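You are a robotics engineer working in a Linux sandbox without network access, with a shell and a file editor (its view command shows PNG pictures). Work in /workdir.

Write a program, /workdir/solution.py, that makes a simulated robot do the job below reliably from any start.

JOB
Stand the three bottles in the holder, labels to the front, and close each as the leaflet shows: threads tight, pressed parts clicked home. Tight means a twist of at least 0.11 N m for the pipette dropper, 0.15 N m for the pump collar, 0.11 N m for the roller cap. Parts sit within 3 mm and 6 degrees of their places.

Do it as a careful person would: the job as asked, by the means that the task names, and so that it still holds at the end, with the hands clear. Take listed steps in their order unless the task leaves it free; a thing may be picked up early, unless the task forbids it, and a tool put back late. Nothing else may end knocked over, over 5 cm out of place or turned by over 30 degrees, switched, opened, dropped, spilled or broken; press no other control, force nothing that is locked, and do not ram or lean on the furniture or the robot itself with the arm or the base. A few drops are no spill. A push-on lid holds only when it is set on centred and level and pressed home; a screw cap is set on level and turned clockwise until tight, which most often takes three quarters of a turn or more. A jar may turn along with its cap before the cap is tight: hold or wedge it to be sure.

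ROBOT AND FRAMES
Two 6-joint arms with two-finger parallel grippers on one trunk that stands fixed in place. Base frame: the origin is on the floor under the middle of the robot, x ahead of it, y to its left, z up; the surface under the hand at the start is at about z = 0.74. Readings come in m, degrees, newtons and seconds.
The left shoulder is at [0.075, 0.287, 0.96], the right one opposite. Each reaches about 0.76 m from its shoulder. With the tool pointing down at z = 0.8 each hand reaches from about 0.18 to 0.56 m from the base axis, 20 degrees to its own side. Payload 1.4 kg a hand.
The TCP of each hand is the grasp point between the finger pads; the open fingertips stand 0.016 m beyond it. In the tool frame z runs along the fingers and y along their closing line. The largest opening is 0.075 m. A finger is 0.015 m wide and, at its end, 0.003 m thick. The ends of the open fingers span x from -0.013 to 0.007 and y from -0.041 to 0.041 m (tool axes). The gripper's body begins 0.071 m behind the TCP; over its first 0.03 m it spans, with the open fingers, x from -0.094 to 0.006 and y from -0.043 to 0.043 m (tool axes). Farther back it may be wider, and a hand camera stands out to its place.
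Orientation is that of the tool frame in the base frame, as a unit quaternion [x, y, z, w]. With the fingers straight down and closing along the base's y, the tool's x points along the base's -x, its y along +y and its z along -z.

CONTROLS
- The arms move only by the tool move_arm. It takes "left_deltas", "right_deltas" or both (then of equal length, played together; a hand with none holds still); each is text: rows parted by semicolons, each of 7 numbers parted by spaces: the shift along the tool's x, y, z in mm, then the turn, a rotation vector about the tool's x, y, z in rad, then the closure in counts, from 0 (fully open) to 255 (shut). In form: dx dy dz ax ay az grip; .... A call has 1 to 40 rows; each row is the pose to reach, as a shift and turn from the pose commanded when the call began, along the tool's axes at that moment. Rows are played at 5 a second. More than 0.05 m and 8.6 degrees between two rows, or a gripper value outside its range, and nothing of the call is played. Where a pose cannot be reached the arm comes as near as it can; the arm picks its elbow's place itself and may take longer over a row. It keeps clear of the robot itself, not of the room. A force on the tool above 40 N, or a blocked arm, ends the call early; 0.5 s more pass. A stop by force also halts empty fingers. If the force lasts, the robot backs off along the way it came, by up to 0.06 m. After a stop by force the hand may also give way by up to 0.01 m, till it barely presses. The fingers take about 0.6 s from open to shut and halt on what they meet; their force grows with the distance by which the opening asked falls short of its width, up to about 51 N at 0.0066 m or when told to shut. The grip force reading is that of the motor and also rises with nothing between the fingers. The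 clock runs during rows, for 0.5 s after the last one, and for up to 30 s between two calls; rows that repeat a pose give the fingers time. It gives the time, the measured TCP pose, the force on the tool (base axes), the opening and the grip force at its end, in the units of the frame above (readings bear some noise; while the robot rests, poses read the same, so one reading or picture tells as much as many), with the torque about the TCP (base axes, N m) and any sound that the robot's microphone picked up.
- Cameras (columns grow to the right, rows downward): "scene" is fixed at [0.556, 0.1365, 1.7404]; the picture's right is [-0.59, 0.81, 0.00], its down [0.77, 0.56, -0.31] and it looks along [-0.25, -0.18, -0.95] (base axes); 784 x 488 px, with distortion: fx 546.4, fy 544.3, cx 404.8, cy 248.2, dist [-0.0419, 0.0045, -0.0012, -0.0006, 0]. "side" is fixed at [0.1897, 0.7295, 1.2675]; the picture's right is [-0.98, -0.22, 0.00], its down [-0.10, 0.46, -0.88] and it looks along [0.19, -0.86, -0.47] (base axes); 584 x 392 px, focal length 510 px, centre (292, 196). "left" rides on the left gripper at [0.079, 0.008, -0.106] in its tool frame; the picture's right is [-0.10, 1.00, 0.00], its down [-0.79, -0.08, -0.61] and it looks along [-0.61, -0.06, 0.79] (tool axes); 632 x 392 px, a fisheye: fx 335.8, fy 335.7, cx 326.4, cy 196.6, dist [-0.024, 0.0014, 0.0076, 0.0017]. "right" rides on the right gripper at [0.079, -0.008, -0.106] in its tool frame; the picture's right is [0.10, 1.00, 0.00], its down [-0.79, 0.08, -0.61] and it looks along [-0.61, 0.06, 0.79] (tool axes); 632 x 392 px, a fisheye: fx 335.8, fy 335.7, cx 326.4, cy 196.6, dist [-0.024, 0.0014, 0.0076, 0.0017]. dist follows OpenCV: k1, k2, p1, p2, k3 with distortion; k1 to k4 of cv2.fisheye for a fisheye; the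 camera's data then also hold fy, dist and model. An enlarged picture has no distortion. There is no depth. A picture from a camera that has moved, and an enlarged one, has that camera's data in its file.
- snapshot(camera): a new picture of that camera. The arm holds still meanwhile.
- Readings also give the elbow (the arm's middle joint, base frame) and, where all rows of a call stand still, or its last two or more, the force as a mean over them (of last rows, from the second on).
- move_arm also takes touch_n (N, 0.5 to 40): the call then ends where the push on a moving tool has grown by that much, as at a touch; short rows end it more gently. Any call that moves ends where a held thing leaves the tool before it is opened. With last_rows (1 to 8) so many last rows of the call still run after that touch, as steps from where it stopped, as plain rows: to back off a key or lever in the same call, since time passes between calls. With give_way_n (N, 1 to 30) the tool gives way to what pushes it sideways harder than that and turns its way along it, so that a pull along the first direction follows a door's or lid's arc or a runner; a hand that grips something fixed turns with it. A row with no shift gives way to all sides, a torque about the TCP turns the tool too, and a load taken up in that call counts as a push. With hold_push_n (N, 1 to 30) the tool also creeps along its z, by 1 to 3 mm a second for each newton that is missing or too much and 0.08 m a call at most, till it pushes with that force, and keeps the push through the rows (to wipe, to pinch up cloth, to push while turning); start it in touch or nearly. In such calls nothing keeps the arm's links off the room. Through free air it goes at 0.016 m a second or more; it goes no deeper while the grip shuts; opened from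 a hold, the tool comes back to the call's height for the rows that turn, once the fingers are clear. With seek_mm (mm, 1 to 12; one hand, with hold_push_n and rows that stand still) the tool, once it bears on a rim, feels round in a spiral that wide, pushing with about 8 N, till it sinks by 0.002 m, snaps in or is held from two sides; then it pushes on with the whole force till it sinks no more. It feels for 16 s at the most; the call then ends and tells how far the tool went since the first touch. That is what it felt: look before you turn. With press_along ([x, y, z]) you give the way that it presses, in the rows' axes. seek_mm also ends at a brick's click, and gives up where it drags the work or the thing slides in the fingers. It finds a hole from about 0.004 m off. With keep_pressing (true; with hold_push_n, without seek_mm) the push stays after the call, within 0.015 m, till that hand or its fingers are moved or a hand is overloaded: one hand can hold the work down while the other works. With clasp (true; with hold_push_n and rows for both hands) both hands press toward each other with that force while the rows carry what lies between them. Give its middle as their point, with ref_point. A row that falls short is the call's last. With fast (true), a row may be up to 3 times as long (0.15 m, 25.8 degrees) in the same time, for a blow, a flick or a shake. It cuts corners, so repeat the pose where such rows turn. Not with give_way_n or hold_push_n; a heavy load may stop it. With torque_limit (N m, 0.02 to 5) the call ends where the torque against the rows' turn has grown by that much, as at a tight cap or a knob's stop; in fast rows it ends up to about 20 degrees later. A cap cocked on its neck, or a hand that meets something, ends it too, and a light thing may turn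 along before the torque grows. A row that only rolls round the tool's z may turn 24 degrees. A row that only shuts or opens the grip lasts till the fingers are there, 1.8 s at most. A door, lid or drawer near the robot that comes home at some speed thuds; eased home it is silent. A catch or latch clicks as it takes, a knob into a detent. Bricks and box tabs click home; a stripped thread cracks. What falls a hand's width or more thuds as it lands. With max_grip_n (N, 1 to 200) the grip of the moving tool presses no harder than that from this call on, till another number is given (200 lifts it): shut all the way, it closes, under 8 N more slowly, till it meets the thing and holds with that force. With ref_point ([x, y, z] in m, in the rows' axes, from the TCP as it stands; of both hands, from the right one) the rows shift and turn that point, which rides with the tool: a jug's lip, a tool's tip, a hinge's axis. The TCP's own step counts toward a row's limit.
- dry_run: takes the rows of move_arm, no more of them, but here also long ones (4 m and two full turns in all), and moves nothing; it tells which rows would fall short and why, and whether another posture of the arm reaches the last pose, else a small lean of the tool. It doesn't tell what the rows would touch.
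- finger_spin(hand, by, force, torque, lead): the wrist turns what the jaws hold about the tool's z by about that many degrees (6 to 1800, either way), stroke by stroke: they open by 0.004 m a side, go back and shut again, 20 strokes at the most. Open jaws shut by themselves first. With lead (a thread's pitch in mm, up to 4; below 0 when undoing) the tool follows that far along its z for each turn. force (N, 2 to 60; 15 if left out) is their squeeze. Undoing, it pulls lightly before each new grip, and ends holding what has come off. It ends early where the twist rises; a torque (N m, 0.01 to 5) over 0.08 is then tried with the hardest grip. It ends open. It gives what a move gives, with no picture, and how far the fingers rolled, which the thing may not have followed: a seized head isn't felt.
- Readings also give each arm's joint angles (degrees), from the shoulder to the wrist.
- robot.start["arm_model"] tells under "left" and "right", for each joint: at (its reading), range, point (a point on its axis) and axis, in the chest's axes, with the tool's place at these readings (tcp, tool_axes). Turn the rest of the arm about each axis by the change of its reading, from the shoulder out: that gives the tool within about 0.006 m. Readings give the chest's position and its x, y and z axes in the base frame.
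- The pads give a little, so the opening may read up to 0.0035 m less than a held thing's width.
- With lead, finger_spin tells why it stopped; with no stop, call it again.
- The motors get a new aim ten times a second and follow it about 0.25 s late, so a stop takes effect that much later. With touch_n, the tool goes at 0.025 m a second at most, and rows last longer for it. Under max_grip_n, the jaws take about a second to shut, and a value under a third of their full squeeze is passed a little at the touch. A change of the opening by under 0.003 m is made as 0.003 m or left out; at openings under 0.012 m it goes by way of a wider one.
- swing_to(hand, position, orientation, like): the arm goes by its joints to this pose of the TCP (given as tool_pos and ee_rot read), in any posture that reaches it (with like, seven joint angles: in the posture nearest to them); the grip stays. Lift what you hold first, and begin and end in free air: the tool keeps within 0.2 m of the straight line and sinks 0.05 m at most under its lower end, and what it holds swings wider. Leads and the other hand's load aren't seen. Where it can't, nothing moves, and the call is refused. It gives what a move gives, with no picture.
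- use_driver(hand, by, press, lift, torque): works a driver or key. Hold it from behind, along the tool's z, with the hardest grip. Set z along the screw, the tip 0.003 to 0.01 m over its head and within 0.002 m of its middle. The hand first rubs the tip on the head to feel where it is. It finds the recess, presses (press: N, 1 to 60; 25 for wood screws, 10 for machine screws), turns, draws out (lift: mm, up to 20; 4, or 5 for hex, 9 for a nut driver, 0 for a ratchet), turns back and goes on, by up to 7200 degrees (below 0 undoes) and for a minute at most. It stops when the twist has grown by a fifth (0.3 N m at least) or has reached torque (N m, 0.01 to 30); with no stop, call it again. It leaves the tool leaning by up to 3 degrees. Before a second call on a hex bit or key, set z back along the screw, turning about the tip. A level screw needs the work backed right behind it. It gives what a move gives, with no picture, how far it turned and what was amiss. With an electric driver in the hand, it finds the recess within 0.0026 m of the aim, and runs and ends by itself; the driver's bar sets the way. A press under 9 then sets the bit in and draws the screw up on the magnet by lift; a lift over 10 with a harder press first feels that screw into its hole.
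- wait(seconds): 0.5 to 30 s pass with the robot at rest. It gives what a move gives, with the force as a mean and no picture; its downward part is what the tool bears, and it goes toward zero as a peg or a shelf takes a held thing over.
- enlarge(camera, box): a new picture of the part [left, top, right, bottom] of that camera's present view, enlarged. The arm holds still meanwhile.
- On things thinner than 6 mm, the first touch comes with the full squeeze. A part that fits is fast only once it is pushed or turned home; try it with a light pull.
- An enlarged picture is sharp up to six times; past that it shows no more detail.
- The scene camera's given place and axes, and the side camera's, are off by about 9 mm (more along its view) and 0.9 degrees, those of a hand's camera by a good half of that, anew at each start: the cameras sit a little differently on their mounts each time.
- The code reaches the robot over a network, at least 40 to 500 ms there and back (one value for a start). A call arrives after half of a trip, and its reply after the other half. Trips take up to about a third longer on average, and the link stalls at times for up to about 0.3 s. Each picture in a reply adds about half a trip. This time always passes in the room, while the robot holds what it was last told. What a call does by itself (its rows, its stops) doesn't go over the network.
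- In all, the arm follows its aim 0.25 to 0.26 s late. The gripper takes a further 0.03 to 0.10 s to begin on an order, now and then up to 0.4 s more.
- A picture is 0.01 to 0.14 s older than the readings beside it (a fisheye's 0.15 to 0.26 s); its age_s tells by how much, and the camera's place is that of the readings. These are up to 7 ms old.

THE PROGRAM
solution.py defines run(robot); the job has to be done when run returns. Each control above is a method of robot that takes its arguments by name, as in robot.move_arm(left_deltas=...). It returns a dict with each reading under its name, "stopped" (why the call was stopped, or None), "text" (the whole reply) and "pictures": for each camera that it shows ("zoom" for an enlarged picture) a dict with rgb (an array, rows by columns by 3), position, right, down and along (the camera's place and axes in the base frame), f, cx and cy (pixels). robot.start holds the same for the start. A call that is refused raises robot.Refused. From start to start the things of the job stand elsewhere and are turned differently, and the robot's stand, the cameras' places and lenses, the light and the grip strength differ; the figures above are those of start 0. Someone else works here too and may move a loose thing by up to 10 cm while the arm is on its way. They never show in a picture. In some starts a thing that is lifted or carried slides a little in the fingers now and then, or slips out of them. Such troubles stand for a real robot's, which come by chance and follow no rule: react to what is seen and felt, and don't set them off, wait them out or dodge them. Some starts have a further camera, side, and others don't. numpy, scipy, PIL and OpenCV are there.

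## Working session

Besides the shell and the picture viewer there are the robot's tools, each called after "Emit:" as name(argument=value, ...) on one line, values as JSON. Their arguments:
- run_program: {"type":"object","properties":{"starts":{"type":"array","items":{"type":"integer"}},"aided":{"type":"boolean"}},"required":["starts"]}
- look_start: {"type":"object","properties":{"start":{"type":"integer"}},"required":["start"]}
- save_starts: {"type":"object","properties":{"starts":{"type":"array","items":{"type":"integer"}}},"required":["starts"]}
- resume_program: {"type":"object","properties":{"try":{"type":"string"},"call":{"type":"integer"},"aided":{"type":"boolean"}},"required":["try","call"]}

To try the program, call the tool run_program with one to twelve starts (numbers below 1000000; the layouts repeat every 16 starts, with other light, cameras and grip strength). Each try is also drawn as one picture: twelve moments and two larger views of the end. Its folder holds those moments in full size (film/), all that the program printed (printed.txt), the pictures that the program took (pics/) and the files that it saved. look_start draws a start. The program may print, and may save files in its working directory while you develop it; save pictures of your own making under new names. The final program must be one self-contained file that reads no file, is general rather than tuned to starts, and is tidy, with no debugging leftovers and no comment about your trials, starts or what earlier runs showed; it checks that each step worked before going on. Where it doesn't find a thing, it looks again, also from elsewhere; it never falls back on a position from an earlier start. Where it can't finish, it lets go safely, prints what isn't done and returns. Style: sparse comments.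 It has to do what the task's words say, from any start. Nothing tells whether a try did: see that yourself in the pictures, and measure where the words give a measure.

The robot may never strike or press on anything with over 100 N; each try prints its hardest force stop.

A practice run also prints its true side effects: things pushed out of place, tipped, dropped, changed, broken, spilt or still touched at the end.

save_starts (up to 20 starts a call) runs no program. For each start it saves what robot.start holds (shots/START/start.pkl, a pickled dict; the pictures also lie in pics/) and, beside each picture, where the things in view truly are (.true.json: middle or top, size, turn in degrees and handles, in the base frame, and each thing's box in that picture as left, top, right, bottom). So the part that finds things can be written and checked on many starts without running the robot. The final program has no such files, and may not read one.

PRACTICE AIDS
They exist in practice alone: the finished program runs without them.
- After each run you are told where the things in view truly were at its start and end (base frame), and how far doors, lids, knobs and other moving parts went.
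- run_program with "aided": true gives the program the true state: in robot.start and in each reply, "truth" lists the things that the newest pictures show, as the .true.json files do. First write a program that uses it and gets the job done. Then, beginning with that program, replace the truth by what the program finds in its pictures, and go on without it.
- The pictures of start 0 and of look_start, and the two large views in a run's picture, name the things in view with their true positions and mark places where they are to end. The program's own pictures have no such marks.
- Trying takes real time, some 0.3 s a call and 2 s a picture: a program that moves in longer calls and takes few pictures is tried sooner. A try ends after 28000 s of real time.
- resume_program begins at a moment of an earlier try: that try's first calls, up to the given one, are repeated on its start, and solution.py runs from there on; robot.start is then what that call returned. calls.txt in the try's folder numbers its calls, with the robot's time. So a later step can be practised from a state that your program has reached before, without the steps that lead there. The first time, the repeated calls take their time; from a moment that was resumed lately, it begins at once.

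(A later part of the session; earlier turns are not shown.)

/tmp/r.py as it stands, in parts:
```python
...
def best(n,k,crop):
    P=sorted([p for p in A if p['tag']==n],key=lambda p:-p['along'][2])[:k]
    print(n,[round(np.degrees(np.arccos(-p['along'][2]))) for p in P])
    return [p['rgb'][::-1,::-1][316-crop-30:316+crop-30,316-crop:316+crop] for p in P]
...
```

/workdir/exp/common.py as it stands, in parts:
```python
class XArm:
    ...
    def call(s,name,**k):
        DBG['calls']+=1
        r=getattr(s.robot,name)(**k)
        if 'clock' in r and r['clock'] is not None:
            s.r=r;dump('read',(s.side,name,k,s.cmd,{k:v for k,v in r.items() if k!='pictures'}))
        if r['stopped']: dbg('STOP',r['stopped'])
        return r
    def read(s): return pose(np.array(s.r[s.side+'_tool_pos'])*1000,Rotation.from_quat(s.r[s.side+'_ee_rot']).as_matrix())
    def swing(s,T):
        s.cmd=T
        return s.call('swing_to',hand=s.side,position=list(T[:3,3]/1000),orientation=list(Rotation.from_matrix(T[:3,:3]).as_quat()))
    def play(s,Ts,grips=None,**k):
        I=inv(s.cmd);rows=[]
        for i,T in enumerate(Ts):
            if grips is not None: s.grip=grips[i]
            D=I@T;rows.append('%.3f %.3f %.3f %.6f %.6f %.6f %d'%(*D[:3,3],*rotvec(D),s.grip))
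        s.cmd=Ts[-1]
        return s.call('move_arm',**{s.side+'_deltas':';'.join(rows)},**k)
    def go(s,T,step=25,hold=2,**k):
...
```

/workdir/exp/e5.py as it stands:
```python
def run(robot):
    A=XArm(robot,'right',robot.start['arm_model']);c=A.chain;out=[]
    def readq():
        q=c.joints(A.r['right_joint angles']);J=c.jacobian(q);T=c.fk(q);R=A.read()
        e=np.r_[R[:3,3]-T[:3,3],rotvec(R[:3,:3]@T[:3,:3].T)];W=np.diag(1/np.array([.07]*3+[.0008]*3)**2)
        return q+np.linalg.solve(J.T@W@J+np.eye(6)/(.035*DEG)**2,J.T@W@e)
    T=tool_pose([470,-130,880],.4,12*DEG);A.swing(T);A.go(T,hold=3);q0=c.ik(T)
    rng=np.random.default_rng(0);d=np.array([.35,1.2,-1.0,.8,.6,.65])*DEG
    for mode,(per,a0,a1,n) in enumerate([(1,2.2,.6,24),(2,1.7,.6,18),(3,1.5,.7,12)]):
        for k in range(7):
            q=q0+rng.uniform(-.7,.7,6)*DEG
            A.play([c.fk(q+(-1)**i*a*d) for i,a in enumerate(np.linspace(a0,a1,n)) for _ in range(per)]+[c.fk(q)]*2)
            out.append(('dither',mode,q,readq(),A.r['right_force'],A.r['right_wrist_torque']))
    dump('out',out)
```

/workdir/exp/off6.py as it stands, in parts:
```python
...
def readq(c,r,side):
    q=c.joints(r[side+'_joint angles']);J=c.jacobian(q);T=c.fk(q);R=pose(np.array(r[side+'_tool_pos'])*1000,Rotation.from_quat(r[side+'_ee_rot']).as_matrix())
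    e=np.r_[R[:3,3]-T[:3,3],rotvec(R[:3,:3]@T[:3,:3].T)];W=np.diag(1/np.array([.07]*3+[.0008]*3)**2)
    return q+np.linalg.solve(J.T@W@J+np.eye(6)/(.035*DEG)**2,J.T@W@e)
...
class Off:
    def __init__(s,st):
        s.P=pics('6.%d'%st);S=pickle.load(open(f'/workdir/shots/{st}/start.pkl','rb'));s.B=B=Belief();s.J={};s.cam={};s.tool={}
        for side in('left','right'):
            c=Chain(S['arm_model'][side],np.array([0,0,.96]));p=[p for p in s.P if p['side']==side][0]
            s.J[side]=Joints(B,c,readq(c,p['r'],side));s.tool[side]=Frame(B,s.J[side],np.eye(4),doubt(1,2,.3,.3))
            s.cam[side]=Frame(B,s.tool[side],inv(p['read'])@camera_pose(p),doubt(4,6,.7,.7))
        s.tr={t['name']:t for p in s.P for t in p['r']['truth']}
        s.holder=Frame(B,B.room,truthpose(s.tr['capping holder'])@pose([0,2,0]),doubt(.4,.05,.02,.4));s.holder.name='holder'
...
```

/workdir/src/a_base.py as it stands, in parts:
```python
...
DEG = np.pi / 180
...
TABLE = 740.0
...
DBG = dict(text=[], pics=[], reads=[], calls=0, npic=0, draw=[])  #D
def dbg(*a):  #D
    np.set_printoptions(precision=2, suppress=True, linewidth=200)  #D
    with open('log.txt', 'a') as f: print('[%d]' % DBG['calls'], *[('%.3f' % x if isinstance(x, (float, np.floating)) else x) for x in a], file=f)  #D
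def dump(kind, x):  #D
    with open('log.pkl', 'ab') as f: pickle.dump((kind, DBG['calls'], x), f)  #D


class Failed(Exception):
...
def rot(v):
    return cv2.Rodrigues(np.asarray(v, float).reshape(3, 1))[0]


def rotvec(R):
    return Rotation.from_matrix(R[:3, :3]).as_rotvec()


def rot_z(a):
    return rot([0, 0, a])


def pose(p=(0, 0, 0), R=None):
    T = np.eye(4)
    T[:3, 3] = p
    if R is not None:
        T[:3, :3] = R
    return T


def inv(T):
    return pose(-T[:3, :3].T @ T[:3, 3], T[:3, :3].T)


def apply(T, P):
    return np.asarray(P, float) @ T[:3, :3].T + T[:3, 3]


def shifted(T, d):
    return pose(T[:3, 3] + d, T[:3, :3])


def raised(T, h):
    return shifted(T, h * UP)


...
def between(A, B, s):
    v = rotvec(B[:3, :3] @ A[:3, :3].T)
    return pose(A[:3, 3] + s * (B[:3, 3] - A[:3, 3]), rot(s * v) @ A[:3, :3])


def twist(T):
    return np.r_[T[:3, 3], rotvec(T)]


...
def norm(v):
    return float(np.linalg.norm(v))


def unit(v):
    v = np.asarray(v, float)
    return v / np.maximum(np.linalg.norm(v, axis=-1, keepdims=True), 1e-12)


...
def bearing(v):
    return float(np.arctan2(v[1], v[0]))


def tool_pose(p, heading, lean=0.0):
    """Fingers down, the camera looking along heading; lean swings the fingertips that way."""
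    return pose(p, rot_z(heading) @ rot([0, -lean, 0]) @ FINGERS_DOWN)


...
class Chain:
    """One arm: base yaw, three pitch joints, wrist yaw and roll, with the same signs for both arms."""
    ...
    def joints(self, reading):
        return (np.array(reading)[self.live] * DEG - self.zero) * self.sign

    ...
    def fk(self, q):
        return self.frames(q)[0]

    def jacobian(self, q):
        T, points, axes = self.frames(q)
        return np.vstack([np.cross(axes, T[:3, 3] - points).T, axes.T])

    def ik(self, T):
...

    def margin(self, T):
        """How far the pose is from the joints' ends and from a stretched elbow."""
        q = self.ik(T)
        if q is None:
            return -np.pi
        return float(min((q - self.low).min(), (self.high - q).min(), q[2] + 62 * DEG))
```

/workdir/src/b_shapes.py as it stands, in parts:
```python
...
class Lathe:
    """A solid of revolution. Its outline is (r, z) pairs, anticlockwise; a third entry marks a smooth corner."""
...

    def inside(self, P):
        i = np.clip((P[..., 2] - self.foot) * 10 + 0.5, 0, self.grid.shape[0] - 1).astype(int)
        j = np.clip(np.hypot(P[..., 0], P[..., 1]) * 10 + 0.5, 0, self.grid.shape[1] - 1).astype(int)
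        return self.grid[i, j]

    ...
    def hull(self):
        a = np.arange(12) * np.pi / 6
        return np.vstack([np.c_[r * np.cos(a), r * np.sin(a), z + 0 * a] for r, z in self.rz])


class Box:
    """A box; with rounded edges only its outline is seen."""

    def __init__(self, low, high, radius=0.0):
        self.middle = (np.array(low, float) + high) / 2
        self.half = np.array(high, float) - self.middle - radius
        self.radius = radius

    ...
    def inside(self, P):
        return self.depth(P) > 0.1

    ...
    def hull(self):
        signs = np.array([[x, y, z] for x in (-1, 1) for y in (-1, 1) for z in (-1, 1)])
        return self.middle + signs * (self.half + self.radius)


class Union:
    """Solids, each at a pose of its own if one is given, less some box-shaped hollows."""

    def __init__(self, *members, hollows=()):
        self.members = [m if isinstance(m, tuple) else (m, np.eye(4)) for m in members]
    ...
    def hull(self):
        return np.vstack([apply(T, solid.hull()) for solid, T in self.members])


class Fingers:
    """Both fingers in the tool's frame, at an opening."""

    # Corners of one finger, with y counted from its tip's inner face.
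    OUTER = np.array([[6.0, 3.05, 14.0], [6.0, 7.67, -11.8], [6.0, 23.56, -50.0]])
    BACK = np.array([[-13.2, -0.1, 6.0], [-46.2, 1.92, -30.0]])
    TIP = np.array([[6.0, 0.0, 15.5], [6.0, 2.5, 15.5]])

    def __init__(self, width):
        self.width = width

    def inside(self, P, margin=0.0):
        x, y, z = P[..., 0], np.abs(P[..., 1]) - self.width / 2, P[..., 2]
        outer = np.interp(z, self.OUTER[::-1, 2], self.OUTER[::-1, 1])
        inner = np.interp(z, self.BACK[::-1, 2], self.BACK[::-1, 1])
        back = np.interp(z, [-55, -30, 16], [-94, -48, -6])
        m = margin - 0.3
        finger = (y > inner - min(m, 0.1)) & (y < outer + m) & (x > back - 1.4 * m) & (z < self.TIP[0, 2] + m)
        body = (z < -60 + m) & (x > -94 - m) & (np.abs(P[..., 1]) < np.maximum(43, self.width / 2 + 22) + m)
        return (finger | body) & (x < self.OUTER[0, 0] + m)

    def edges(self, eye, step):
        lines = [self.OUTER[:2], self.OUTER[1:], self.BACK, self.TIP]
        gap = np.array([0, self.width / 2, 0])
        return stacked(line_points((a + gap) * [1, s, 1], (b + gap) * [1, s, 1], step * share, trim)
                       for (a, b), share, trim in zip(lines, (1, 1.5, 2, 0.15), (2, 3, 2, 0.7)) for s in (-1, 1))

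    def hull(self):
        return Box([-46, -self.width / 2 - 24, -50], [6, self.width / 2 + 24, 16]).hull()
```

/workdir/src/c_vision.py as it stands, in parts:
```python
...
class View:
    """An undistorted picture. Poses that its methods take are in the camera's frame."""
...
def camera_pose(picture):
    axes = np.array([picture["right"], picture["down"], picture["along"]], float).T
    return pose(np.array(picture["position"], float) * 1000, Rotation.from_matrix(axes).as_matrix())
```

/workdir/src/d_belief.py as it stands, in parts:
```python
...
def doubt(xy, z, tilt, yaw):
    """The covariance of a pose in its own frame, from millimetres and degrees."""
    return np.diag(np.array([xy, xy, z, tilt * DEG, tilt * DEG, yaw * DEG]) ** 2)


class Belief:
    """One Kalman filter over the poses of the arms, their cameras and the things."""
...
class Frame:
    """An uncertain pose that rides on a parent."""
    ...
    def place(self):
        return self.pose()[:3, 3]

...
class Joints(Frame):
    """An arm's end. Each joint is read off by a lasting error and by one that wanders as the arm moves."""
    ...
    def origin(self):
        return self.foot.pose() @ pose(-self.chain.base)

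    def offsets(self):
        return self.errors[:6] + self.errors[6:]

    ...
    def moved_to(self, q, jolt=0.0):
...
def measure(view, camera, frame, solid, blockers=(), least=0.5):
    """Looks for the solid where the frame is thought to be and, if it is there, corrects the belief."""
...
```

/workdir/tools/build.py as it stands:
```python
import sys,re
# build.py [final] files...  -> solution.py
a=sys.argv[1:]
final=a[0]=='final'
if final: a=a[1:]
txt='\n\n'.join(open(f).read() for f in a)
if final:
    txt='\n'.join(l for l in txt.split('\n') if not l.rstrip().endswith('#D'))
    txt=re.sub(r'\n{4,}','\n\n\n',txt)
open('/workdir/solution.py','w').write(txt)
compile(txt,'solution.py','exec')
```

```bash
cd /workdir; python3 - <<'E'
p='/workdir/src/b_shapes.py';s=open(p).read()
s=s.replace('''        return np.vstack([np.c_[r * np.cos(a), r * np.sin(a), z + 0 * a] for r, z in self.rz])
''','''        return np.vstack([np.c_[r * np.cos(a), r * np.sin(a), z + 0 * a] for r, z in self.rz])

    def skin(self):
        rings = []
        for a, b in zip(self.rz, np.roll(self.rz, -1, 0)):
            for r, z in np.linspace(a, b, int(norm(b - a) / 5) + 1, endpoint=False):
                t = np.linspace(0, 2 * np.pi, int(1.5 * r) + 1, endpoint=False)
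                rings.append(np.c_[r * np.cos(t), r * np.sin(t), z + 0 * t])
        return np.vstack(rings)
''')
s=s.replace('''        return self.middle + signs * (self.half + self.radius)
''','''        return self.middle + signs * (self.half + self.radius)

    def skin(self):
        half = self.half + self.radius
        P = np.stack(np.meshgrid(*(np.linspace(-1, 1, int(h / 4) + 2) for h in half)), -1).reshape(-1, 3)
        return self.middle + P[np.abs(P).max(1) == 1] * half
''')
s=s.replace('''        return np.vstack([apply(T, solid.hull()) for solid, T in self.members])
''','''        return np.vstack([apply(T, solid.hull()) for solid, T in self.members])

    def skin(self):
        return np.vstack([apply(T, solid.skin()) for solid, T in self.members])
''')
open(p,'w').write(s)
E
cat > src/e_things.py <<'E'
# ---------------------------------------------------------------- the things

TRAY_FLOOR = TABLE + 4
POCKET_FLOOR, HOLDER_TOP, POCKET_PITCH = 12.9, 36.0, 65.0
RACK_TOP, PUMP_HOLE = 64.0, 36.0
SHOULDER, NECK_TOP = 62.4, 74.2


def bottle_shape(neck):
    return Union(Box([-17, -17, 0], [17, 17, SHOULDER], 3.2),
                 Lathe((6, SHOULDER - 1), (neck, SHOULDER - 1), (neck, NECK_TOP), (6, NECK_TOP)),
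                 Box([-13.22, -17.15, 30.4], [13.22, -17.15, 58.2]))


def dome(r, z):
    return [(r * np.cos(a), z + r * np.sin(a), SMOOTH) for a in (0.4, 0.62, 0.85, 1.1, 1.35)] + [(0, z + r)]


SMOOTH = "smooth"
SHAPES = {
    "holder": Union(Box([-99.45, -36.45, 9.95], [99.45, 32.45, HOLDER_TOP]),
                    hollows=[Box([x - 17.95, -17.95, POCKET_FLOOR], [x + 17.95, 17.95, HOLDER_TOP])
                             for x in (-POCKET_PITCH, 0, POCKET_PITCH)]),
    "rack": Union(Box([-62, -17.9, 0], [62, 17.9, RACK_TOP])),
    "brown bottle": bottle_shape(9.0),
    "green bottle": bottle_shape(10.0),
    "blue bottle": bottle_shape(8.0),
    "wiper": Lathe((3.66, 0), (4.95, 0), (5.66, 1.0), (5.66, 8.3), (8.5, 8.3), (8.5, 13.25), (5.67, 13.25), (3.66, 11.25)),
    "dropper": Lathe((0, 0), (1.26, 0), (3.05, 10, SMOOTH), (3.05, 67.8), (9.3, 67.8), (9.3, 53.2), (12.7, 53.2),
                     (12.7, 70.8), (7.4, 70.8), (7.8, 88, SMOOTH), (6.6, 95, SMOOTH), (3.3, 99), (0, 99)),
    "pump": Lathe((0, -58), (1.5, -58), (1.5, -20), (4, -20), (4, 0), (10, 0), (10, 2.6), (6.63, 2.6), (6.63, 12.05),
                  (5.62, 13.05), (2.25, 13.05), (2.25, 20.6), (1.75, 21.1), (0, 21.1)),
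    "collar": Lathe((11, 0), (13.1, 0), (13.1, 14.3), (7.17, 14.3), (7.17, 12), (11, 12)),
    "button": Lathe((0, 0), (7.05, 0), (7.05, 12.9), (6.07, 13.9), (0, 13.9)),
    "cover": Lathe((0, 0), (16.6, 0), (16.6, 46.8), (0, 46.8)),
    "ball": Lathe((0, 0), (5.0, 0), (5.72, 1.0), (5.72, 8.28), (7.5, 8.28), (7.5, 16.57), (6.0, 18.07), (4.62, 18.07),
                  *dome(4.72, 17.4)),
    "cap": Lathe((0, 0), (12, 0), (12, 29.55), (10.5, 31.05), (0, 31.05)),
}


class Thing(Frame):
    def __init__(self, belief, name):
        super().__init__(belief, belief.room, np.eye(4), np.zeros((6, 6)))
        self.name, self.solid = name, SHAPES[name]
        self.skin = self.solid.skin()
        self.known = False

    def rides_on(self, frame):
        return self.parent is frame or (isinstance(self.parent, Thing) and self.parent.rides_on(frame))
E
cat > src/f_arm.py <<'E'
# ---------------------------------------------------------------- the arms

# Half the width of each joint's dead band, and each joint's stiffness in N mm per radian.
FRICTION = np.array([0.35, 1.2, 1.0, 0.8, 0.6, 0.65]) * DEG
STIFFNESS = np.array([80.0, 80.0, 80.0, 10.0, 10.0, 10.0]) * 1000
ROCKING = FRICTION * [1, 1, -1, 1, 1, 1]
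SHOULDER_JOINT = np.eye(6)[1]
WIDEST = 75.0


class Arm:
    """One arm. Its moves are lists of joint angles, as read; the belief says where those truly put the hand."""

    def __init__(self, cell, side, start):
        self.cell, self.side = cell, side
        self.chain = Chain(start["arm_model"][side], np.array(start["chest position"]))
        self.lens = start["pictures"][side]
        self.joints = Joints(cell.belief, self.chain, self.angles(start))
        self.mount = inv(self.chain.fk(self.q)) @ camera_pose(self.lens)
        self.tool = Frame(cell.belief, self.joints, pose([0.9, 0, -2.1]), doubt(0.7, 1.5, 0.3, 0.3))
        self.camera = Frame(cell.belief, self.tool, inv(self.tool.local) @ self.mount, doubt(4.5, 6.5, 0.7, 0.7))
        self.width = start[side + "_width"] * 1000
        self.opening = WIDEST
        self.aim = None
        self.sag = np.zeros(6)

    @property
    def q(self):
        return self.joints.q

    def angles(self, reply):
        """The joint readings, sharpened by the tool's reading."""
        q = self.chain.joints(reply[self.side + "_joint angles"])
        T, J = self.chain.fk(q), self.chain.jacobian(q)
        R = Rotation.from_quat(reply[self.side + "_ee_rot"]).as_matrix()
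        off = np.r_[np.array(reply[self.side + "_tool_pos"]) * 1000 - T[:3, 3], rotvec(R @ T[:3, :3].T)]
        JW = J.T / np.repeat([0.07, 0.0008], 3) ** 2
        return q + np.linalg.solve(JW @ J + np.eye(6) / (0.035 * DEG) ** 2, JW @ off)

    def note(self, reply):
        q = self.angles(reply)
        if np.abs(q - self.q).max() > 0.1 * DEG:
            self.joints.moved_to(q, 0.03)
        self.width = reply[self.side + "_width"] * 1000
        self.force = np.array(reply[self.side + "_force"], float)
        self.torque = np.array(reply[self.side + "_wrist_torque"], float)

    def solve(self, T):
        """The joint readings at which the tool is truly at T."""
        q = self.chain.ik(inv(self.joints.origin()) @ T @ inv(self.tool.local))
        return None if q is None else q - self.joints.offsets()

    def tool_at(self, q):
        return self.joints.origin() @ self.chain.fk(q + self.joints.offsets()) @ self.tool.local

    def swing(self, q):
        T = self.chain.fk(q)
        self.cell.call("swing_to", hand=self.side, position=list(T[:3, 3] / 1000),
                       orientation=list(Rotation.from_matrix(T[:3, :3]).as_quat()))
        self.aim = q

    def play(self, aims, openings=None, **options):
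        """Sends the motors through the aims, a row each, with more rows where a step is too long."""
        if self.aim is None:
            self.swing(self.q)
        rows, last = [], self.aim
        for q, opening in zip(aims, openings or [self.opening] * len(aims)):
            step = twist(inv(self.chain.fk(last)) @ self.chain.fk(q))
            n = int(max(norm(step[:3]) / 47, norm(step[3:]) / (8.2 * DEG)) / (3 if options.get("fast") else 1)) + 1
            rows += [(last + (q - last) * (i + 1) / n, opening) for i in range(n)]
            last = q
        for first in range(0, len(rows), 40):
            back, text = inv(self.chain.fk(self.aim)), []
            for q, self.opening in rows[first:first + 40]:
                closure = round(255 * (1 - self.opening / WIDEST))
                text.append("%.3f %.3f %.3f %.6f %.6f %.6f %d" % (*twist(back @ self.chain.fk(q)), closure))
            self.aim = q
            reply = self.cell.call("move_arm", **{self.side + "_deltas": "; ".join(text)}, **options)
            dump('move', (self.side, np.array([r[0] for r in rows[first:first + 40]]), self.q, self.force, self.torque, self.width, options, reply['stopped']))  #D
            if reply["stopped"]:
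                self.aim = None
                break
        return reply

    def led(self, path):
        """Aims that run ahead of each moving joint by its friction."""
        at, aim, aims = self.q, self.q, []
        for q in path:
            moves = np.abs(q - at) > 0.15 * DEG
            aim = np.where(moves, q + 0.85 * FRICTION * np.sign(q - at), aim)
            at = np.where(moves, q, at)
            aims.append(aim - self.sag)
        return aims

    def rocked(self, q, first=1.6, last=0.6, swings=12, rows=2):
        """Aims that rock the joints about q less and less, so that they stop amid their dead bands."""
        sizes = np.linspace(first, last, swings) * (-1) ** np.arange(swings, 0, -1)
        return [q - self.sag + size * ROCKING for size in sizes for _ in range(rows)] + [q - self.sag]

    def line(self, T, step=12.0, start=None):
        """Joint angles along the straight way to T."""
        A = self.tool.pose() if start is None else start
        x = twist(inv(A) @ T)
        n = int(max(norm(x[:3]) / step, norm(x[3:]) / (6 * DEG))) + 1
        path = [self.solve(between(A, T, (i + 1) / n)) for i in range(n)]
        if any(q is None for q in path):
            raise Failed("the %s arm can't reach" % self.side)
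        return path

    def load(self, q, force, torque=(0, 0, 0)):
        """How far the aims have to lie beyond q for the tool to push so."""
        return self.chain.jacobian(q).T @ np.r_[force, 1000 * np.asarray(torque, float)] / STIFFNESS

    def picture(self, point, span):
        """An enlarged picture that is about span wide at the point."""
        x, y, z = apply(inv(self.camera.pose()), point)
        size = np.array(self.lens["rgb"].shape[1::-1])
        angle = np.arctan2(np.hypot(x, y), z)
        bent = angle * (1 + np.polyval([*self.lens["dist"][::-1], 0], angle ** 2))
        middle = self.lens["f"] * bent * unit([x, y]) + [self.lens["cx"], self.lens["cy"]]
        share = np.clip(2 * self.lens["f"] * np.arctan(span / 2 / norm([x, y, z])) / size[0], 1 / 6, 0.75)
        half = size * share / 2
        middle = np.clip(middle, half, size - half)
        reply = self.cell.call("enlarge", camera=self.side, box=[int(v) for v in (*(middle - half), *(middle + half))])
        view = View(reply["pictures"]["zoom"])
        q = self.chain.ik(view.camera @ inv(self.mount))
        if q is not None and np.abs(q - self.q).max() < 1.5 * DEG:
            self.joints.moved_to(q)
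        view.camera = self.camera.pose()
        return view
E
cat > exp/e6.py <<'E'
class Cell:
    def __init__(s,robot):
        s.robot=robot;s.belief=Belief();s.arms=[Arm(s,k,robot.start) for k in('left','right')]
    def call(s,name,**k):
        DBG['calls']+=1;r=getattr(s.robot,name)(**k)
        if r.get('clock') is not None:
            for a in s.arms:a.note(r)
            s.r=r
        if r['stopped']: dbg('STOP',r['text'][:600])
        return r
def run(robot):
    tr={t['name']:t for t in robot.start['truth']};C=Cell(robot);L,A=C.arms;B=C.belief;rng=np.random.default_rng(0)
    t=tr['capping holder'];H=Thing(B,'holder');H.put(B.room,pose([t['centre'][0]*1000,t['centre'][1]*1000,740],rot_z(t['yaw']*DEG))@pose([0,2,0]),doubt(.5,.05,.02,.5))
    L.swing(L.solve(tool_pose([250,430,980],.4)))
    hp=H.place();h0=bearing(hp-A.chain.base)
    A.swing(A.solve(tool_pose(hp+[-60,-40,170],h0,0)));A.play([A.aim]*2)
    v=A.picture(apply(A.tool.pose(),[0,0,-15]),190);measure(v,A.camera,A.tool,Fingers(75))
    def look():
        v=A.picture(hp+[0,0,20],260);measure(v,A.camera,H,H.solid,[(Fingers(A.width),inv(A.camera.local))])
    look()
    out=[]
    for T in(tool_pose(hp+[0,0,130],h0,15*DEG),tool_pose(hp+[-20,-20,110],h0+1.0,5*DEG)):
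        path=A.line(T,25);A.play(A.led(path+[path[-1]]));dbg('led err',(A.q-path[-1])/DEG);look();q0=path[-1]
        for mode in[(4,1.2,24,1),(3,1.4,16,1),(1.5,.7,10,2),(1.3,.8,6,2)]:
            for k in range(5):
                q=q0+rng.uniform(-.7,.7,6)*DEG;A.play(A.rocked(q,*mode),fast=True);out.append((mode,q,A.q))
                if k==4 and mode[2] in(10,16):
                    qa=A.q;A.play([q+SHOULDER_JOINT*DEG*x for x in(1.5,2.2,3)]);dbg('shoulder only',(A.q-qa)/DEG)
        for k in range(6):
            path=A.line(shifted(T,rng.uniform(-25,25,3)),8);q1=A.q;A.play(A.led(path));out.append(('led',path[-1],A.q,q1))
    dump('out',out)
    A.sag=np.mean([o[2]-o[1] for o in out if o[0]==(1.5,.7,10,2)],0)
    # press on the holder's top between two pockets
    p=apply(H.pose(),[32.5,0,36])
    for lean,dh in((15,0),(0,0),(32,0),(0,1.3)):
        T=tool_pose(p,h0+dh,lean*DEG)@pose([-6,0,-15.5]);A.opening=4
        A.play(A.led(A.line(raised(T,35),25))+[A.solve(raised(T,35))]*2);look()
        q=A.solve(raised(T,6));A.play(A.rocked(q,1.5,.7,10,2))
        qc=A.solve(T);A.play([q-A.sag+SHOULDER_JOINT*DEG*x for x in(1,2,2.5,3,3.3)]);look()
        tips=apply(inv(H.pose())@A.tool.pose(),[[6,0,15.5],[-6,0,15.5]]);dbg('touch',lean,tips,A.force)
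        qc=A.q
        for F in(6,12,18,24):
            A.play([qc-A.sag+A.load(qc,[0,0,-F])]*3)
            dbg('press',F,'dq',(A.q-qc)/DEG,'err',(A.aim-A.q)/DEG,A.force,A.torque,A.tool.place()-A.tool_at(qc)[:3,3]);dump('press',(lean,dh,F,qc,A.aim,A.q,A.force,A.torque))
            if np.abs(A.q-qc).max()>5*DEG: break
        A.play([qc]*2);A.play(A.led(A.line(raised(T,35),12)))
E
python3 tools/build.py src/[a-f]_*.py exp/e6.py
```

```text
(no output)
```

Emit:
run_program(starts=[13], aided=true)

```text
start 13: the program ran to its end; ended at 285 s after 109 calls; force stops 0; side effects: none; picture: runs/009_start13/film.png
truly, at the start (base frame, m): capping holder middle [0.417, -0.061, 0.758], turned -34.0 degrees; dropper show bottle middle [0.506, 0.154, 0.781], turned -90.0 degrees; spray show bottle middle [0.437, 0.238, 0.781], turned -90.0 degrees; roller show bottle middle [0.512, 0.238, 0.781], turned -90.0 degrees; spray pump middle [0.494, -0.302, 0.789], turned -86.0 degrees; neck wiper middle [0.421, -0.221, 0.75], turned -86.0 degrees; pipette dropper middle [0.345, -0.335, 0.756], turned -32.0 degrees; pump collar middle [0.428, -0.321, 0.751], turned -86.0 degrees; spray button middle [0.352, -0.276, 0.751], turned -86.0 degrees; spray cover middle [0.37, 0.239, 0.767], turned -90.0 degrees; roller ball middle [0.424, -0.271, 0.755], turned -86.0 degrees; roller cap middle [0.391, 0.154, 0.759], turned -90.0 degrees; show bottle tray middle [0.441, 0.196, 0.745], turned -90.0 degrees; closure tray middle [0.419, -0.272, 0.774], turned -86.0 degrees; show bottle leaflet middle [0.728, 0.009, 0.873], turned -85.0 degrees
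truly, at the end (base frame, m): capping holder middle [0.417, -0.061, 0.758], turned -34.0 degrees; dropper show bottle middle [0.506, 0.154, 0.781], turned -90.0 degrees; spray show bottle middle [0.437, 0.238, 0.781], turned -90.0 degrees; roller show bottle middle [0.512, 0.238, 0.781], turned -90.0 degrees; spray pump middle [0.494, -0.302, 0.789], turned -86.0 degrees; neck wiper middle [0.421, -0.221, 0.75], turned -86.0 degrees; pipette dropper middle [0.345, -0.335, 0.756], turned -32.0 degrees; pump collar middle [0.428, -0.321, 0.751], turned -86.0 degrees; spray button middle [0.352, -0.276, 0.751], turned -86.0 degrees; spray cover middle [0.37, 0.239, 0.767], turned -90.0 degrees; roller ball middle [0.424, -0.271, 0.755], turned -86.0 degrees; roller cap middle [0.391, 0.154, 0.759], turned -90.0 degrees; closure tray middle [0.419, -0.272, 0.774], turned -86.0 degrees; show bottle tray middle [0.441, 0.196, 0.745], turned -90.0 degrees; show bottle leaflet middle [0.728, 0.009, 0.873], turned -85.0 degrees; face cloth middle [0.596, 0.466, 0.758], its own corners [[0.694, 0.554, 0.756], [0.505, 0.555, 0.747], [0.496, 0.403, 0.747], [0.694, 0.376, 0.751]], 39% lying open
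```

```bash
cd /workdir; cat runs/009_start13/log.txt; python3 - <<'E'
from tools.lib import *
src('a',g=globals())
out=[x for k,c,x in load(9) if k=='out'][0]
for m in [(4,1.2,24,1),(3,1.4,16,1),(1.5,.7,10,2),(1.3,.8,6,2)]:
    e=np.array([o[2]-o[1] for o in out if o[0]==m])/DEG;print(m,e[:5].mean(0),e[5:].mean(0),'sd',np.sqrt((e[:5].var(0,ddof=1)+e[5:].var(0,ddof=1))/2))
for o in out:
    if o[0]=='led': print((o[1]-o[3])/DEG,(o[2]-o[1])/DEG)
E
```

```text
[4]   fit fingers ok sup 0.83 n 120 surprise 1.4 [-4.27  2.33  5.45 -0.26  0.41 -0.3 ]
[5]   fit holder ok sup 0.77 n 772 surprise 1.0 [-1.81 12.57  1.55  1.89 -0.13  0.58]
[6] led err [-0.01  0.04 -0.07  0.56  0.09  0.21]
[7]   fit holder ok sup 0.89 n 696 surprise 1.6 [-0.69  3.24  0.71  0.5  -0.1   0.08]
[18] shoulder only [ 0.08  1.24  0.04 -0.   -0.    0.  ]
[24] shoulder only [ 0.08  1.18  0.08 -0.01 -0.01 -0.01]
[36] led err [-0.02  0.13 -0.02  0.29  0.06 -0.43]
[37]   fit holder ok sup 0.89 n 707 surprise 1.9 [-2.52 -0.09  0.29 -0.21  0.05  0.66]
[48] shoulder only [-0.02  1.21 -0.   -0.01  0.08 -0.01]
[54] shoulder only [ 0.03  1.46  0.07 -0.08  0.02 -0.02]
[67]   fit holder ok sup 0.87 n 664 surprise 1.6 [ 1.39 -1.46  0.19 -0.17 -0.22 -0.58]
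[70]   fit holder ok sup 0.82 n 590 surprise 1.2 [-1.28  0.06 -0.3  -0.03  0.12  0.07]
[70] touch 15 [[33.28 -1.46 38.37]
 [37.67  9.3  41.37]] [-8.6 -4.3  4.9]
[71] press 6 dq [0. 0. 0. 0. 0. 0.] err [ 0.06  1.64  0.85  0.83 -0.1  -0.02] [-1.   0.2  4.7] [-0.09  0.01 -0.03] [0. 0. 0.]
[72] press 12 dq [0. 0. 0. 0. 0. 0.] err [ 0.06  3.5   1.93  1.7  -0.14 -0.01] [-1.4 -0.9  9.9] [-0.06 -0.01  0.01] [0. 0. 0.]
[73] press 18 dq [ 0.07  0.2   0.1   0.    0.06 -0.05] err [-0.02  5.16  2.91  2.57 -0.25  0.05] [ 1.3  0.8 16.1] [-0.07  0.12 -0.02] [-1.44  0.08 -1.9 ]
[74] press 24 dq [ 0.18  0.3   0.26  0.1   0.06 -0.09] err [-0.12  6.92  3.82  3.34 -0.29  0.1 ] [ 1.7  0.4 20.5] [-0.06  0.18 -0.03] [-3.36 -0.06 -3.35]
[78]   fit holder ok sup 0.88 n 673 surprise 1.4 [-1.61 -1.83  0.42 -0.16  0.19  0.09]
[81]   fit holder ok sup 0.84 n 612 surprise 0.6 [-0.11 -0.5  -0.06 -0.04  0.05 -0.06]
[81] touch 0 [[31.79 -1.09 38.79]
 [36.27 10.04 38.64]] [-9.1 -5.6  4.5]
[82] press 6 dq [0. 0. 0. 0. 0. 0.] err [ 0.06  1.65  0.66 -1.41 -0.02 -0.01] [-5.  -1.4  3.8] [ 0.06 -0.05  0.02] [0. 0. 0.]
[83] press 12 dq [ 0.01  0.13 -0.   -0.19 -0.02 -0.07] err [ 0.04  3.39  1.54 -2.6   0.04  0.07] [-2.1 -0.4 10.4] [ 0.01  0.03 -0.04] [ 0.32  0.3  -1.1 ]
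[84] press 18 dq [ 0.06  0.26 -0.02 -0.28 -0.   -0.09] err [-0.    5.12  2.44 -3.89  0.07  0.1 ] [-6.7 -3.3 15.6] [ 0.08 -0.12 -0.04] [ 0.16  0.68 -2.13]
[85] press 24 dq [ 0.1   0.41 -0.05 -0.4  -0.01 -0.1 ] err [-0.04  6.85  3.35 -5.14  0.11  0.13] [-1.2 -1.7 21.7] [ 0.02  0.06 -0.02] [ 0.18  1.05 -3.21]
[89]   fit holder ok sup 0.83 n 611 surprise 1.5 [ 1.85  1.21  1.41  0.29 -0.23 -0.4 ]
[92]   fit holder ok sup 0.81 n 582 surprise 2.2 [-1.76 -0.5  -1.13 -0.19  0.1   0.05]
[92] touch 32 [[33.37 -1.04 38.13]
 [37.23  8.43 44.41]] [-3.1 -2.8  6.5]
[93] press 6 dq [ 0.02 -0.   -0.06  0.15  0.03 -0.11] err [ 0.04  1.62  1.08  3.1  -0.23  0.09] [1.  0.4 5.5] [-0.03  0.   -0.02] [-0.29  0.2   0.1 ]
[94] press 12 dq [-0.    0.09 -0.    0.35  0.06 -0.12] err [ 0.06  3.38  2.26  6.18 -0.4   0.11] [0.9 0.7 9.4] [ 0.01  0.06 -0.01] [-1.56 -0.6  -1.16]
[95] press 18 dq [-0.    0.24  0.04  0.63  0.16 -0.1 ] err [ 0.06  5.07  3.46  9.19 -0.64  0.09] [-0.1  0.7 14.7] [-0.01  0.03 -0.03] [-3.26 -1.27 -2.83]
[96] press 24 dq [ 0.05  0.36  0.43  0.66  0.25 -0.13] err [ 0.01  6.79  4.31 12.45 -0.87  0.13] [ 0.2 -0.1 19.8] [-0.01 -0.02 -0.02] [-6.35 -2.24 -5.6 ]
[100]   fit holder ok sup 0.85 n 683 surprise 2.4 [-0.18 -1.01  0.79 -0.63 -0.28  0.27]
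[103]   fit holder ok sup 0.81 n 595 surprise 1.4 [ 0.6  -0.69 -0.08  0.01 -0.03 -0.25]
[103] touch 0 [[31.97  0.18 38.53]
 [22.39  7.4  38.51]] [-4.8 -3.8  5.1]
[104] press 6 dq [ 0.04 -0.17  0.3  -0.33  0.31 -0.09] err [ 0.01  1.8   0.44 -0.05  1.08  0.04] [-3.8 -2.6  4. ] [ 0.   -0.12 -0.03] [-0.66  1.03 -0.18]
[105] press 12 dq [ 0.14 -0.04  0.31 -0.43  0.45 -0.1 ] err [-0.08  3.51  1.39 -0.3   2.37  0.04] [-2.8 -1.8 10.5] [-0.03  0.08 -0.02] [-1.35  2.   -1.36]
[106] press 18 dq [ 0.14  0.06  0.38 -0.54  0.54 -0.1 ] err [-0.09  5.25  2.29 -0.53  3.71  0.01] [-2.4 -1.4 15.4] [-0.02  0.01 -0.09] [-1.69  2.07 -2.46]
[107] press 24 dq [ 0.18  0.34  0.12 -0.3   0.66 -0.12] err [-0.13  6.83  3.51 -1.11  5.03  0.02] [-3.5 -2.  21.3] [ 0.03 -0.05 -0.01] [-2.32  2.43 -3.54]
(4, 1.2, 24, 1) [ 0.01  0.27  0.3  -0.03  0.08 -0.05] [ 0.01  0.23  0.28 -0.01  0.11 -0.01] sd [0.07 0.11 0.1  0.07 0.06 0.06]
(3, 1.4, 16, 1) [-0.01  0.42  0.23  0.02  0.11  0.01] [0.01 0.35 0.31 0.05 0.1  0.05] sd [0.08 0.28 0.11 0.12 0.15 0.07]
(1.5, 0.7, 10, 2) [-0.04  0.31  0.26 -0.01  0.06  0.04] [-0.07  0.13  0.2   0.08  0.05  0.01] sd [0.05 0.06 0.1  0.09 0.17 0.09]
(1.3, 0.8, 6, 2) [ 0.    0.28  0.25  0.04 -0.04  0.01] [-0.01  0.21  0.17  0.11 -0.01  0.03] sd [0.05 0.14 0.15 0.08 0.17 0.07]
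[-0.09 -3.58 -1.17  3.8  -0.42  0.18] [-0.01  0.58  0.01 -0.17  0.31  0.05]
[-1.76  2.56  3.54 -6.5   0.15  1.66] [ 0.07 -0.13 -0.15  0.66 -0.09  0.04]
[-1.38  3.37 -3.79  0.07  0.42  1.23] [ 0.06 -0.32  0.35 -0.47 -0.3   0.08]
[ 4.1  -4.46  2.35  2.53 -0.78 -4.1 ] [ 0.    0.47  0.25 -0.51  0.28  0.19]
[-2.06  5.   -6.05  0.84  0.25  1.8 ] [-0.1  -0.41  0.45 -0.36 -0.11  0.11]
[ 2.93 -2.64  0.61  2.36 -0.62 -2.84] [-0.05  0.29  0.49 -0.35  0.2   0.35]
[ 0.27  2.1  -8.53  5.52 -0.43 -0.1 ] [-0.18 -0.42  0.24 -0.41  0.22  0.17]
[ 1.81 -0.96  8.92 -7.5  -0.31 -1.82] [-0.11  0.62  0.03  0.17  0.27  0.2 ]
[-2.12 -3.95  1.68  1.6  -0.15  2.02] [0.05 0.39 0.07 0.09 0.14 0.01]
[ 0.96 -0.18  6.26 -6.7  -0.19 -1.03] [-0.08  0.26 -0.06  0.81  0.18  0.02]
[ -0.15   7.21 -14.42   6.21  -0.17   0.21] [-0.04 -0.42  0.22 -0.13  0.2   0.31]
[ 0.03 -2.84 -4.57  7.74 -0.2  -0.32] [-0.22  0.56  0.07 -0.11  0.16  0.24]
```

```bash
cd /workdir
python3 - <<'E'
p='/workdir/src/b_shapes.py';s=open(p).read()
s=s.replace("OUTER = np.array([[6.0, 3.05, 14.0], [6.0, 7.67, -11.8], [6.0, 23.56, -50.0]])","OUTER = np.array([[6.12, 3.11, 14.28], [6.12, 7.82, -12.04], [6.12, 24.03, -51.0]])")
s=s.replace("BACK = np.array([[-13.2, -0.1, 6.0], [-46.2, 1.92, -30.0]])","BACK = np.array([[-13.46, -0.1, 6.12], [-47.12, 1.96, -30.6]])")
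s=s.replace("TIP = np.array([[6.0, 0.0, 15.5], [6.0, 2.5, 15.5]])","TIP = np.array([[6.12, 0.0, 15.81], [6.12, 2.55, 15.81]])")
s=s.replace("        self.width = width\n","        self.width = 1.02 * width\n")
s=s.replace("def inside(self, P, margin=0.0):","def inside(self, P):").replace("m = margin - 0.3","m = self.margin - 0.3").replace("def __init__(self, width):\n","def __init__(self, width, margin=0.0):\n        self.margin = margin\n")
open(p,'w').write(s)
p='/workdir/src/f_arm.py';s=open(p).read()
s=s.replace("pose([0.9, 0, -2.1]), doubt(0.7, 1.5, 0.3, 0.3))","np.eye(4), doubt(0.5, 0.7, 0.3, 0.3))").replace("inv(self.tool.local) @ self.mount, doubt","self.mount, doubt")
s=s.replace("""        if np.abs(q - self.q).max() > 0.1 * DEG:
            self.joints.moved_to(q, 0.03)
""","""        self.joints.moved_to(q, 0.03 * (np.abs(q - self.q).max() > 0.2 * DEG))
""")
s=s.replace("self.sag = np.zeros(6)","self.sag = np.array([0, 0.2, 0.2, 0, 0, 0]) * DEG\n        self.held = None")
s=s.replace("""ROCKING = FRICTION * [1, 1, -1, 1, 1, 1]
SHOULDER_JOINT = np.eye(6)[1]
""","""LEAD = np.array([0.35, 1.45, 0.95, 1.0, 0.7, 0.65]) * DEG
SHOULDER_ONLY = np.eye(6)[1]
""")
s=s.replace("q + 0.85 * FRICTION * np.sign(q - at)","q + LEAD * np.sign(q - at)")
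a=s.index("    def rocked(");b=s.index("    def line(")
s=s[:a]+'''    def follow(self, path, **options):
        aims = self.led(path)
        return self.play(aims + aims[-1:], **options)

    def settle(self, q, free):
        """Rocks some joints about q less and less, so that they stop amid their dead bands. Friction holds the rest."""
        rocking = np.zeros(6)
        rocking[free] = (FRICTION * [1, 1, -1, -1, 1, 1])[free]
        sizes = np.linspace(3.8, 1.3, 20) * (-1) ** np.arange(20)
        self.play([q - self.sag + size * rocking for size in [*sizes, 0, 0]], fast=True)
        self.sag[free] += 0.4 * np.clip(self.q - q, -0.4 * DEG, 0.4 * DEG)[free]
        dbg('  settle', free, (self.q - q) / DEG)  #D

    def nudged(self, point, target, free):
        """Joint angles that bring a point of the tool to the target, or to its height, by some joints only."""
        q = self.q.copy()
        for _ in range(4):
            at = apply(self.tool_at(q), point)
            J = np.array([apply(self.tool_at(q + 1e-4 * np.eye(6)[j]), point) - at for j in free]).T / 1e-4
            q[free] += np.linalg.lstsq(J[-len(free):], (target - at)[-len(free):], rcond=0.02)[0]
        return q

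'''+s[b:]
open(p,'w').write(s)
E
cat > src/g_plan.py <<'E'
# ---------------------------------------------------------------- planning

TIP = 15.8
SPINS = np.arange(36) * 10 * DEG
LEANS = np.array([0, 8, 15, 22, 28, 34, 40, 46]) * DEG

# The hand as boxes (x from, x to, y from, y to, z from, z to), with y to either side; the fingers' y counts from the pad.
FINGER_BOXES = np.array([[-9, 6, 0, 3.5, 11, TIP], [-14, 6, 0, 4.5, 6, 11], [-23, 6, 0, 6.5, -4, 6],
                         [-32, 6, 0, 9, -14, -4], [-48, 7, 0, 16, -30, -14], [-70, 8, 0, 26, -55, -30]], float)
BODY_BOXES = np.array([[-100, 12, 0, 62, -135, -52], [-92, 4, 0, 48, -240, -135],
                       [60, 112, 0, 30, -142, -90], [0, 70, 0, 22, -150, -105]], float)
CORNERS = np.array([[x, y, z] for x in (0, 1) for y in (2, 3) for z in (4, 5)])


class Hold:
    """How a round thing is held: where on its axis, how wide it is there, and with what squeeze."""

    def __init__(self, height, width, squeeze, depth=0.0):
        self.height, self.width, self.squeeze, self.depth = height, width, squeeze, depth
        self.opening = width + 13

    def tool(self, T, spin, lean):
        pad = [-3 if self.depth else min(3, 8 * lean), 0, TIP - self.depth]
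        return T @ tool_pose([0, 0, self.height], spin, lean) @ pose(np.negative(pad))


class Room:
    """What a hand has to keep clear of."""

    def __init__(self, things, without=()):
        skins = [apply(t.pose(), t.skin) for t in things if t.known and t not in without]
        self.points = np.vstack(skins + [np.zeros((1, 3))])
        self.groups = [apply(t.pose(), t.solid.hull()) for t in things if t.known and not isinstance(t.parent.parent, Joints)]
        self.nearest_back = min([g[:, 0].max() for g in self.groups if np.ptp(g[:, :2], axis=0).max() > 110] + [700])

    def back(self, p):
        """The leaflet leans back from somewhere behind the things."""
        near = [g[:, 0].max() for g in self.groups if norm(g.mean(0)[:2] - p[:2]) < 150]
        return max(near + [self.nearest_back]) + 25

    def clearance(self, T, opening):
        boxes = np.vstack([FINGER_BOXES + np.array([0, 0, 1, 1, 0, 0]) * opening / 2, BODY_BOXES])
        P = apply(inv(T), self.points[self.points[:, 2] > T[2, 3] - 140])
        P[:, 1] = np.abs(P[:, 1])
        P = P[(P[:, 1] < 80) & (np.abs(P[:, 0]) < 130) & (P[:, 2] < 36), None]
        outside = np.maximum(boxes[:, ::2] - P, P - boxes[:, 1::2])
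        gaps = np.linalg.norm(np.maximum(outside, 0), axis=2) + np.minimum(outside.max(2), 0)
        corners = boxes[:, CORNERS]
        corners = apply(T, np.concatenate([corners, corners * [1, -1, 1]], 1))
        floor = min(corners[:4, :, 2].min() - TABLE + 2, corners[4:, :, 2].min() - TABLE - 9)
        wall = (self.back(T[:3, 3]) + 0.36 * (corners[..., 2] - TABLE) - corners[..., 0]).min()
        return min(gaps.min(initial=20), floor, wall)


def strain(arm, T):
    """What it costs the arm to take a pose; without end if it can't."""
    q = arm.solve(T)
    room = -1 if q is None else arm.chain.room(q) / DEG
    return np.inf if room < 3 else 0.1 * max(0, 13 - room) + 0.25 * q[5] ** 2 + 0.3 * q[4] ** 2


def posture_cost(arm, room, T, opening, lift):
    cost = max(strain(arm, T), strain(arm, raised(T, lift)))
    if np.isfinite(cost):
        gap = room.clearance(T, opening)
        cost += np.inf if gap < 0.5 else 0.06 * max(0, 9 - gap) ** 2
    return cost


def spin_costs(arm, room, T, hold, lean, lift):
    return np.array([posture_cost(arm, room, hold.tool(T, spin, lean), hold.opening, lift) for spin in SPINS])


def lean_cost(lean):
    return ((lean - 12 * DEG) / (17 * DEG)) ** 2


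def upright(T):
    return pose(T[:3, 3], rot_z(bearing(T[:3, 0])))
E
python3 - <<'E'
p='/workdir/src/a_base.py';s=open(p).read()
a=s.index("    def margin(")
s=s[:a]+'''    def room(self, q):
        """How far the joints are from their ends and the elbow from being stretched."""
        return float(min((q - self.low).min(), (self.high - q).min(), q[2] + 62 * DEG))
'''
open(p,'w').write(s)
E
cat > exp/planchk.py <<'E'
import sys; sys.path.insert(0,'/workdir')
from tools.lib import *
src('a','b','c','d','e','f','g',g=globals())
import json,time
NAMES={'capping holder':'holder','dropper show bottle':'brown bottle','spray show bottle':'green bottle','roller show bottle':'blue bottle','spray pump':'pump','neck wiper':'wiper','pipette dropper':'dropper','pump collar':'collar','spray button':'button','spray cover':'cover','roller ball':'ball','roller cap':'cap','closure tray':'rack'}
def truepose(t):
    n=NAMES[t['name']];c=np.array(t['centre'])*1000;R=rot_z(t['yaw']*DEG)
    if n=='holder': return pose([*c[:2],740],R)@pose([0,2,0])
    if n=='rack': return pose([*c[:2],744],R)@pose([0,72,0])
    if n=='dropper' and t['tilt']>30: return pose(c,rot_z((t['yaw']-90)*DEG)@rot([0,t['tilt']*DEG,0]))@pose([0,0,-49.5])
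    return pose([*c[:2],808 if n=='pump' else 744],R)
class FC:
    def __init__(s,st):
        S=pickle.load(open(f'/workdir/shots/{st}/start.pkl','rb'));s.belief=Belief();s.arms=[Arm(s,k,S) for k in('left','right')]
        s.things={n:Thing(s.belief,n) for n in SHAPES};s.tr={}
        for f in glob.glob(f'/workdir/shots/{st}/pics/*.true.json'):
            j=json.load(open(f))
            for t in (j if isinstance(j,list) else j['things']):
                s.tr[t['name']]=t
                if t['name'] in NAMES: th=s.things[NAMES[t['name']]];th.local=truepose(t);th.known=True
if __name__=='__main__':
  for st in range(16):
    C=FC(st);th=C.things;t0=time.time();o=[]
    miss=[n for n in th if not th[n].known]
    for n,x,r in(('green bottle',0,10),('brown bottle',-65,9),('blue bottle',65,8)):
        b=th[n];hold=Hold(66,2*r,30);room=Room(th.values(),[b]);seat=th['holder'].pose()@pose([x,0,12.9])
        if not b.known: continue
        tab=lambda T,l:np.array([[spin_costs(a,room,T,hold,L,l)+lean_cost(L)/2 for L in LEANS] for a in C.arms])
        S=tab(b.pose(),15);D=tab(seat,35);c=S+D;i=np.unravel_index(c.argmin(),c.shape)
        tray=truepose(dict(C.tr['show bottle tray'],name='roller cap'));best=[]
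        for sp in([42,0],[55,-25]):
            M=tab(pose(apply(tray,[*sp,0])),15)
            leg=lambda X:np.array([(X+np.roll(M,-k,2)).min() for k in range(36)])
            best.append((leg(S)+leg(D)).min())
        o.append('%s %s L%d %.1f / %.1f %.1f'%(n[:5],'LR'[i[0]],LEANS[i[1]]/DEG,c.min(),*best));b.local=seat
    print(st,o,miss,'%.1f'%(time.time()-t0))
E
cd exp; python3 planchk.py
```

```text
0 ['green L L14 0.1 / 0.2 0.2', 'brown L L14 0.1 / 0.1 0.1', 'blue  L L22 0.3 / 0.4 0.4'] [] 2.5
1 ['green L L28 1.5 / 1.1 0.6', 'brown R L28 2.0 / 1.1 0.6', 'blue  L L14 0.6 / 0.3 0.3'] [] 2.4
2 ['green R L28 1.4 / 0.4 0.1', 'brown R L28 1.8 / 0.8 0.4', 'blue  L L28 1.0 / 0.4 0.1'] [] 2.4
3 ['green L L28 1.0 / 1.3 1.0', 'brown L L34 1.9 / 3.1 2.3', 'blue  L L28 0.9 / 1.4 1.4'] [] 2.0
4 ['green L L0 inf / 2.4 1.7', 'brown R L40 3.7 / 3.7 2.9', 'blue  L L0 inf / 4.3 3.6'] [] 1.9
5 ['green L L34 3.1 / 1.0 0.7', 'brown L L34 2.8 / 1.0 0.7', 'blue  L L46 5.8 / 1.0 0.8'] [] 2.5
6 ['green L L28 1.0 / 1.0 0.4', 'brown L L14 0.2 / 0.2 0.2', 'blue  L L40 2.9 / 1.0 0.5'] [] 2.5
7 ['green L L28 1.4 / 0.5 0.2', 'brown L L22 0.6 / 0.5 0.5', 'blue  R L40 3.5 / 0.6 0.3'] [] 2.7
8 ['green L L14 0.1 / 0.1 0.1', 'brown L L14 0.1 / 0.1 0.1', 'blue  L L14 0.2 / 0.1 0.1'] [] 2.5Traceback (most recent call last):
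  File "/workdir/exp/planchk.py", line 30, in <module>
    tray=truepose(dict(C.tr['show bottle tray'],name='roller cap'));best=[]
                       ~~~~^^^^^^^^^^^^^^^^^^^^
KeyError: 'show bottle tray'
```

```bash
cd /workdir/exp; python3 - <<'E'
s=open('planchk.py').read()
s=s.replace("  for st in range(16):","  for st in range(9,16):").replace("        if not b.known: continue","        if not b.known or 'show bottle tray' not in C.tr: continue")
open('planchk.py','w').write(s)
E
python3 planchk.py
```

```text
9 [] [] 0.0
10 [] [] 0.0
11 ['green R L46 4.1 / 1.7 1.0', 'brown L L40 2.7 / 2.0 1.3', 'blue  L L0 inf / 2.1 1.3'] [] 2.0
12 ['green L L14 0.5 / 0.3 0.3', 'brown L L22 0.9 / 0.6 0.6', 'blue  L L34 2.3 / 1.5 1.5'] [] 2.1
13 ['green L L14 0.4 / 0.2 0.2', 'brown L L14 0.3 / 0.2 0.2', 'blue  L L28 1.4 / 1.2 1.2'] [] 2.6
14 [] [] 0.0
15 [] [] 0.0
```

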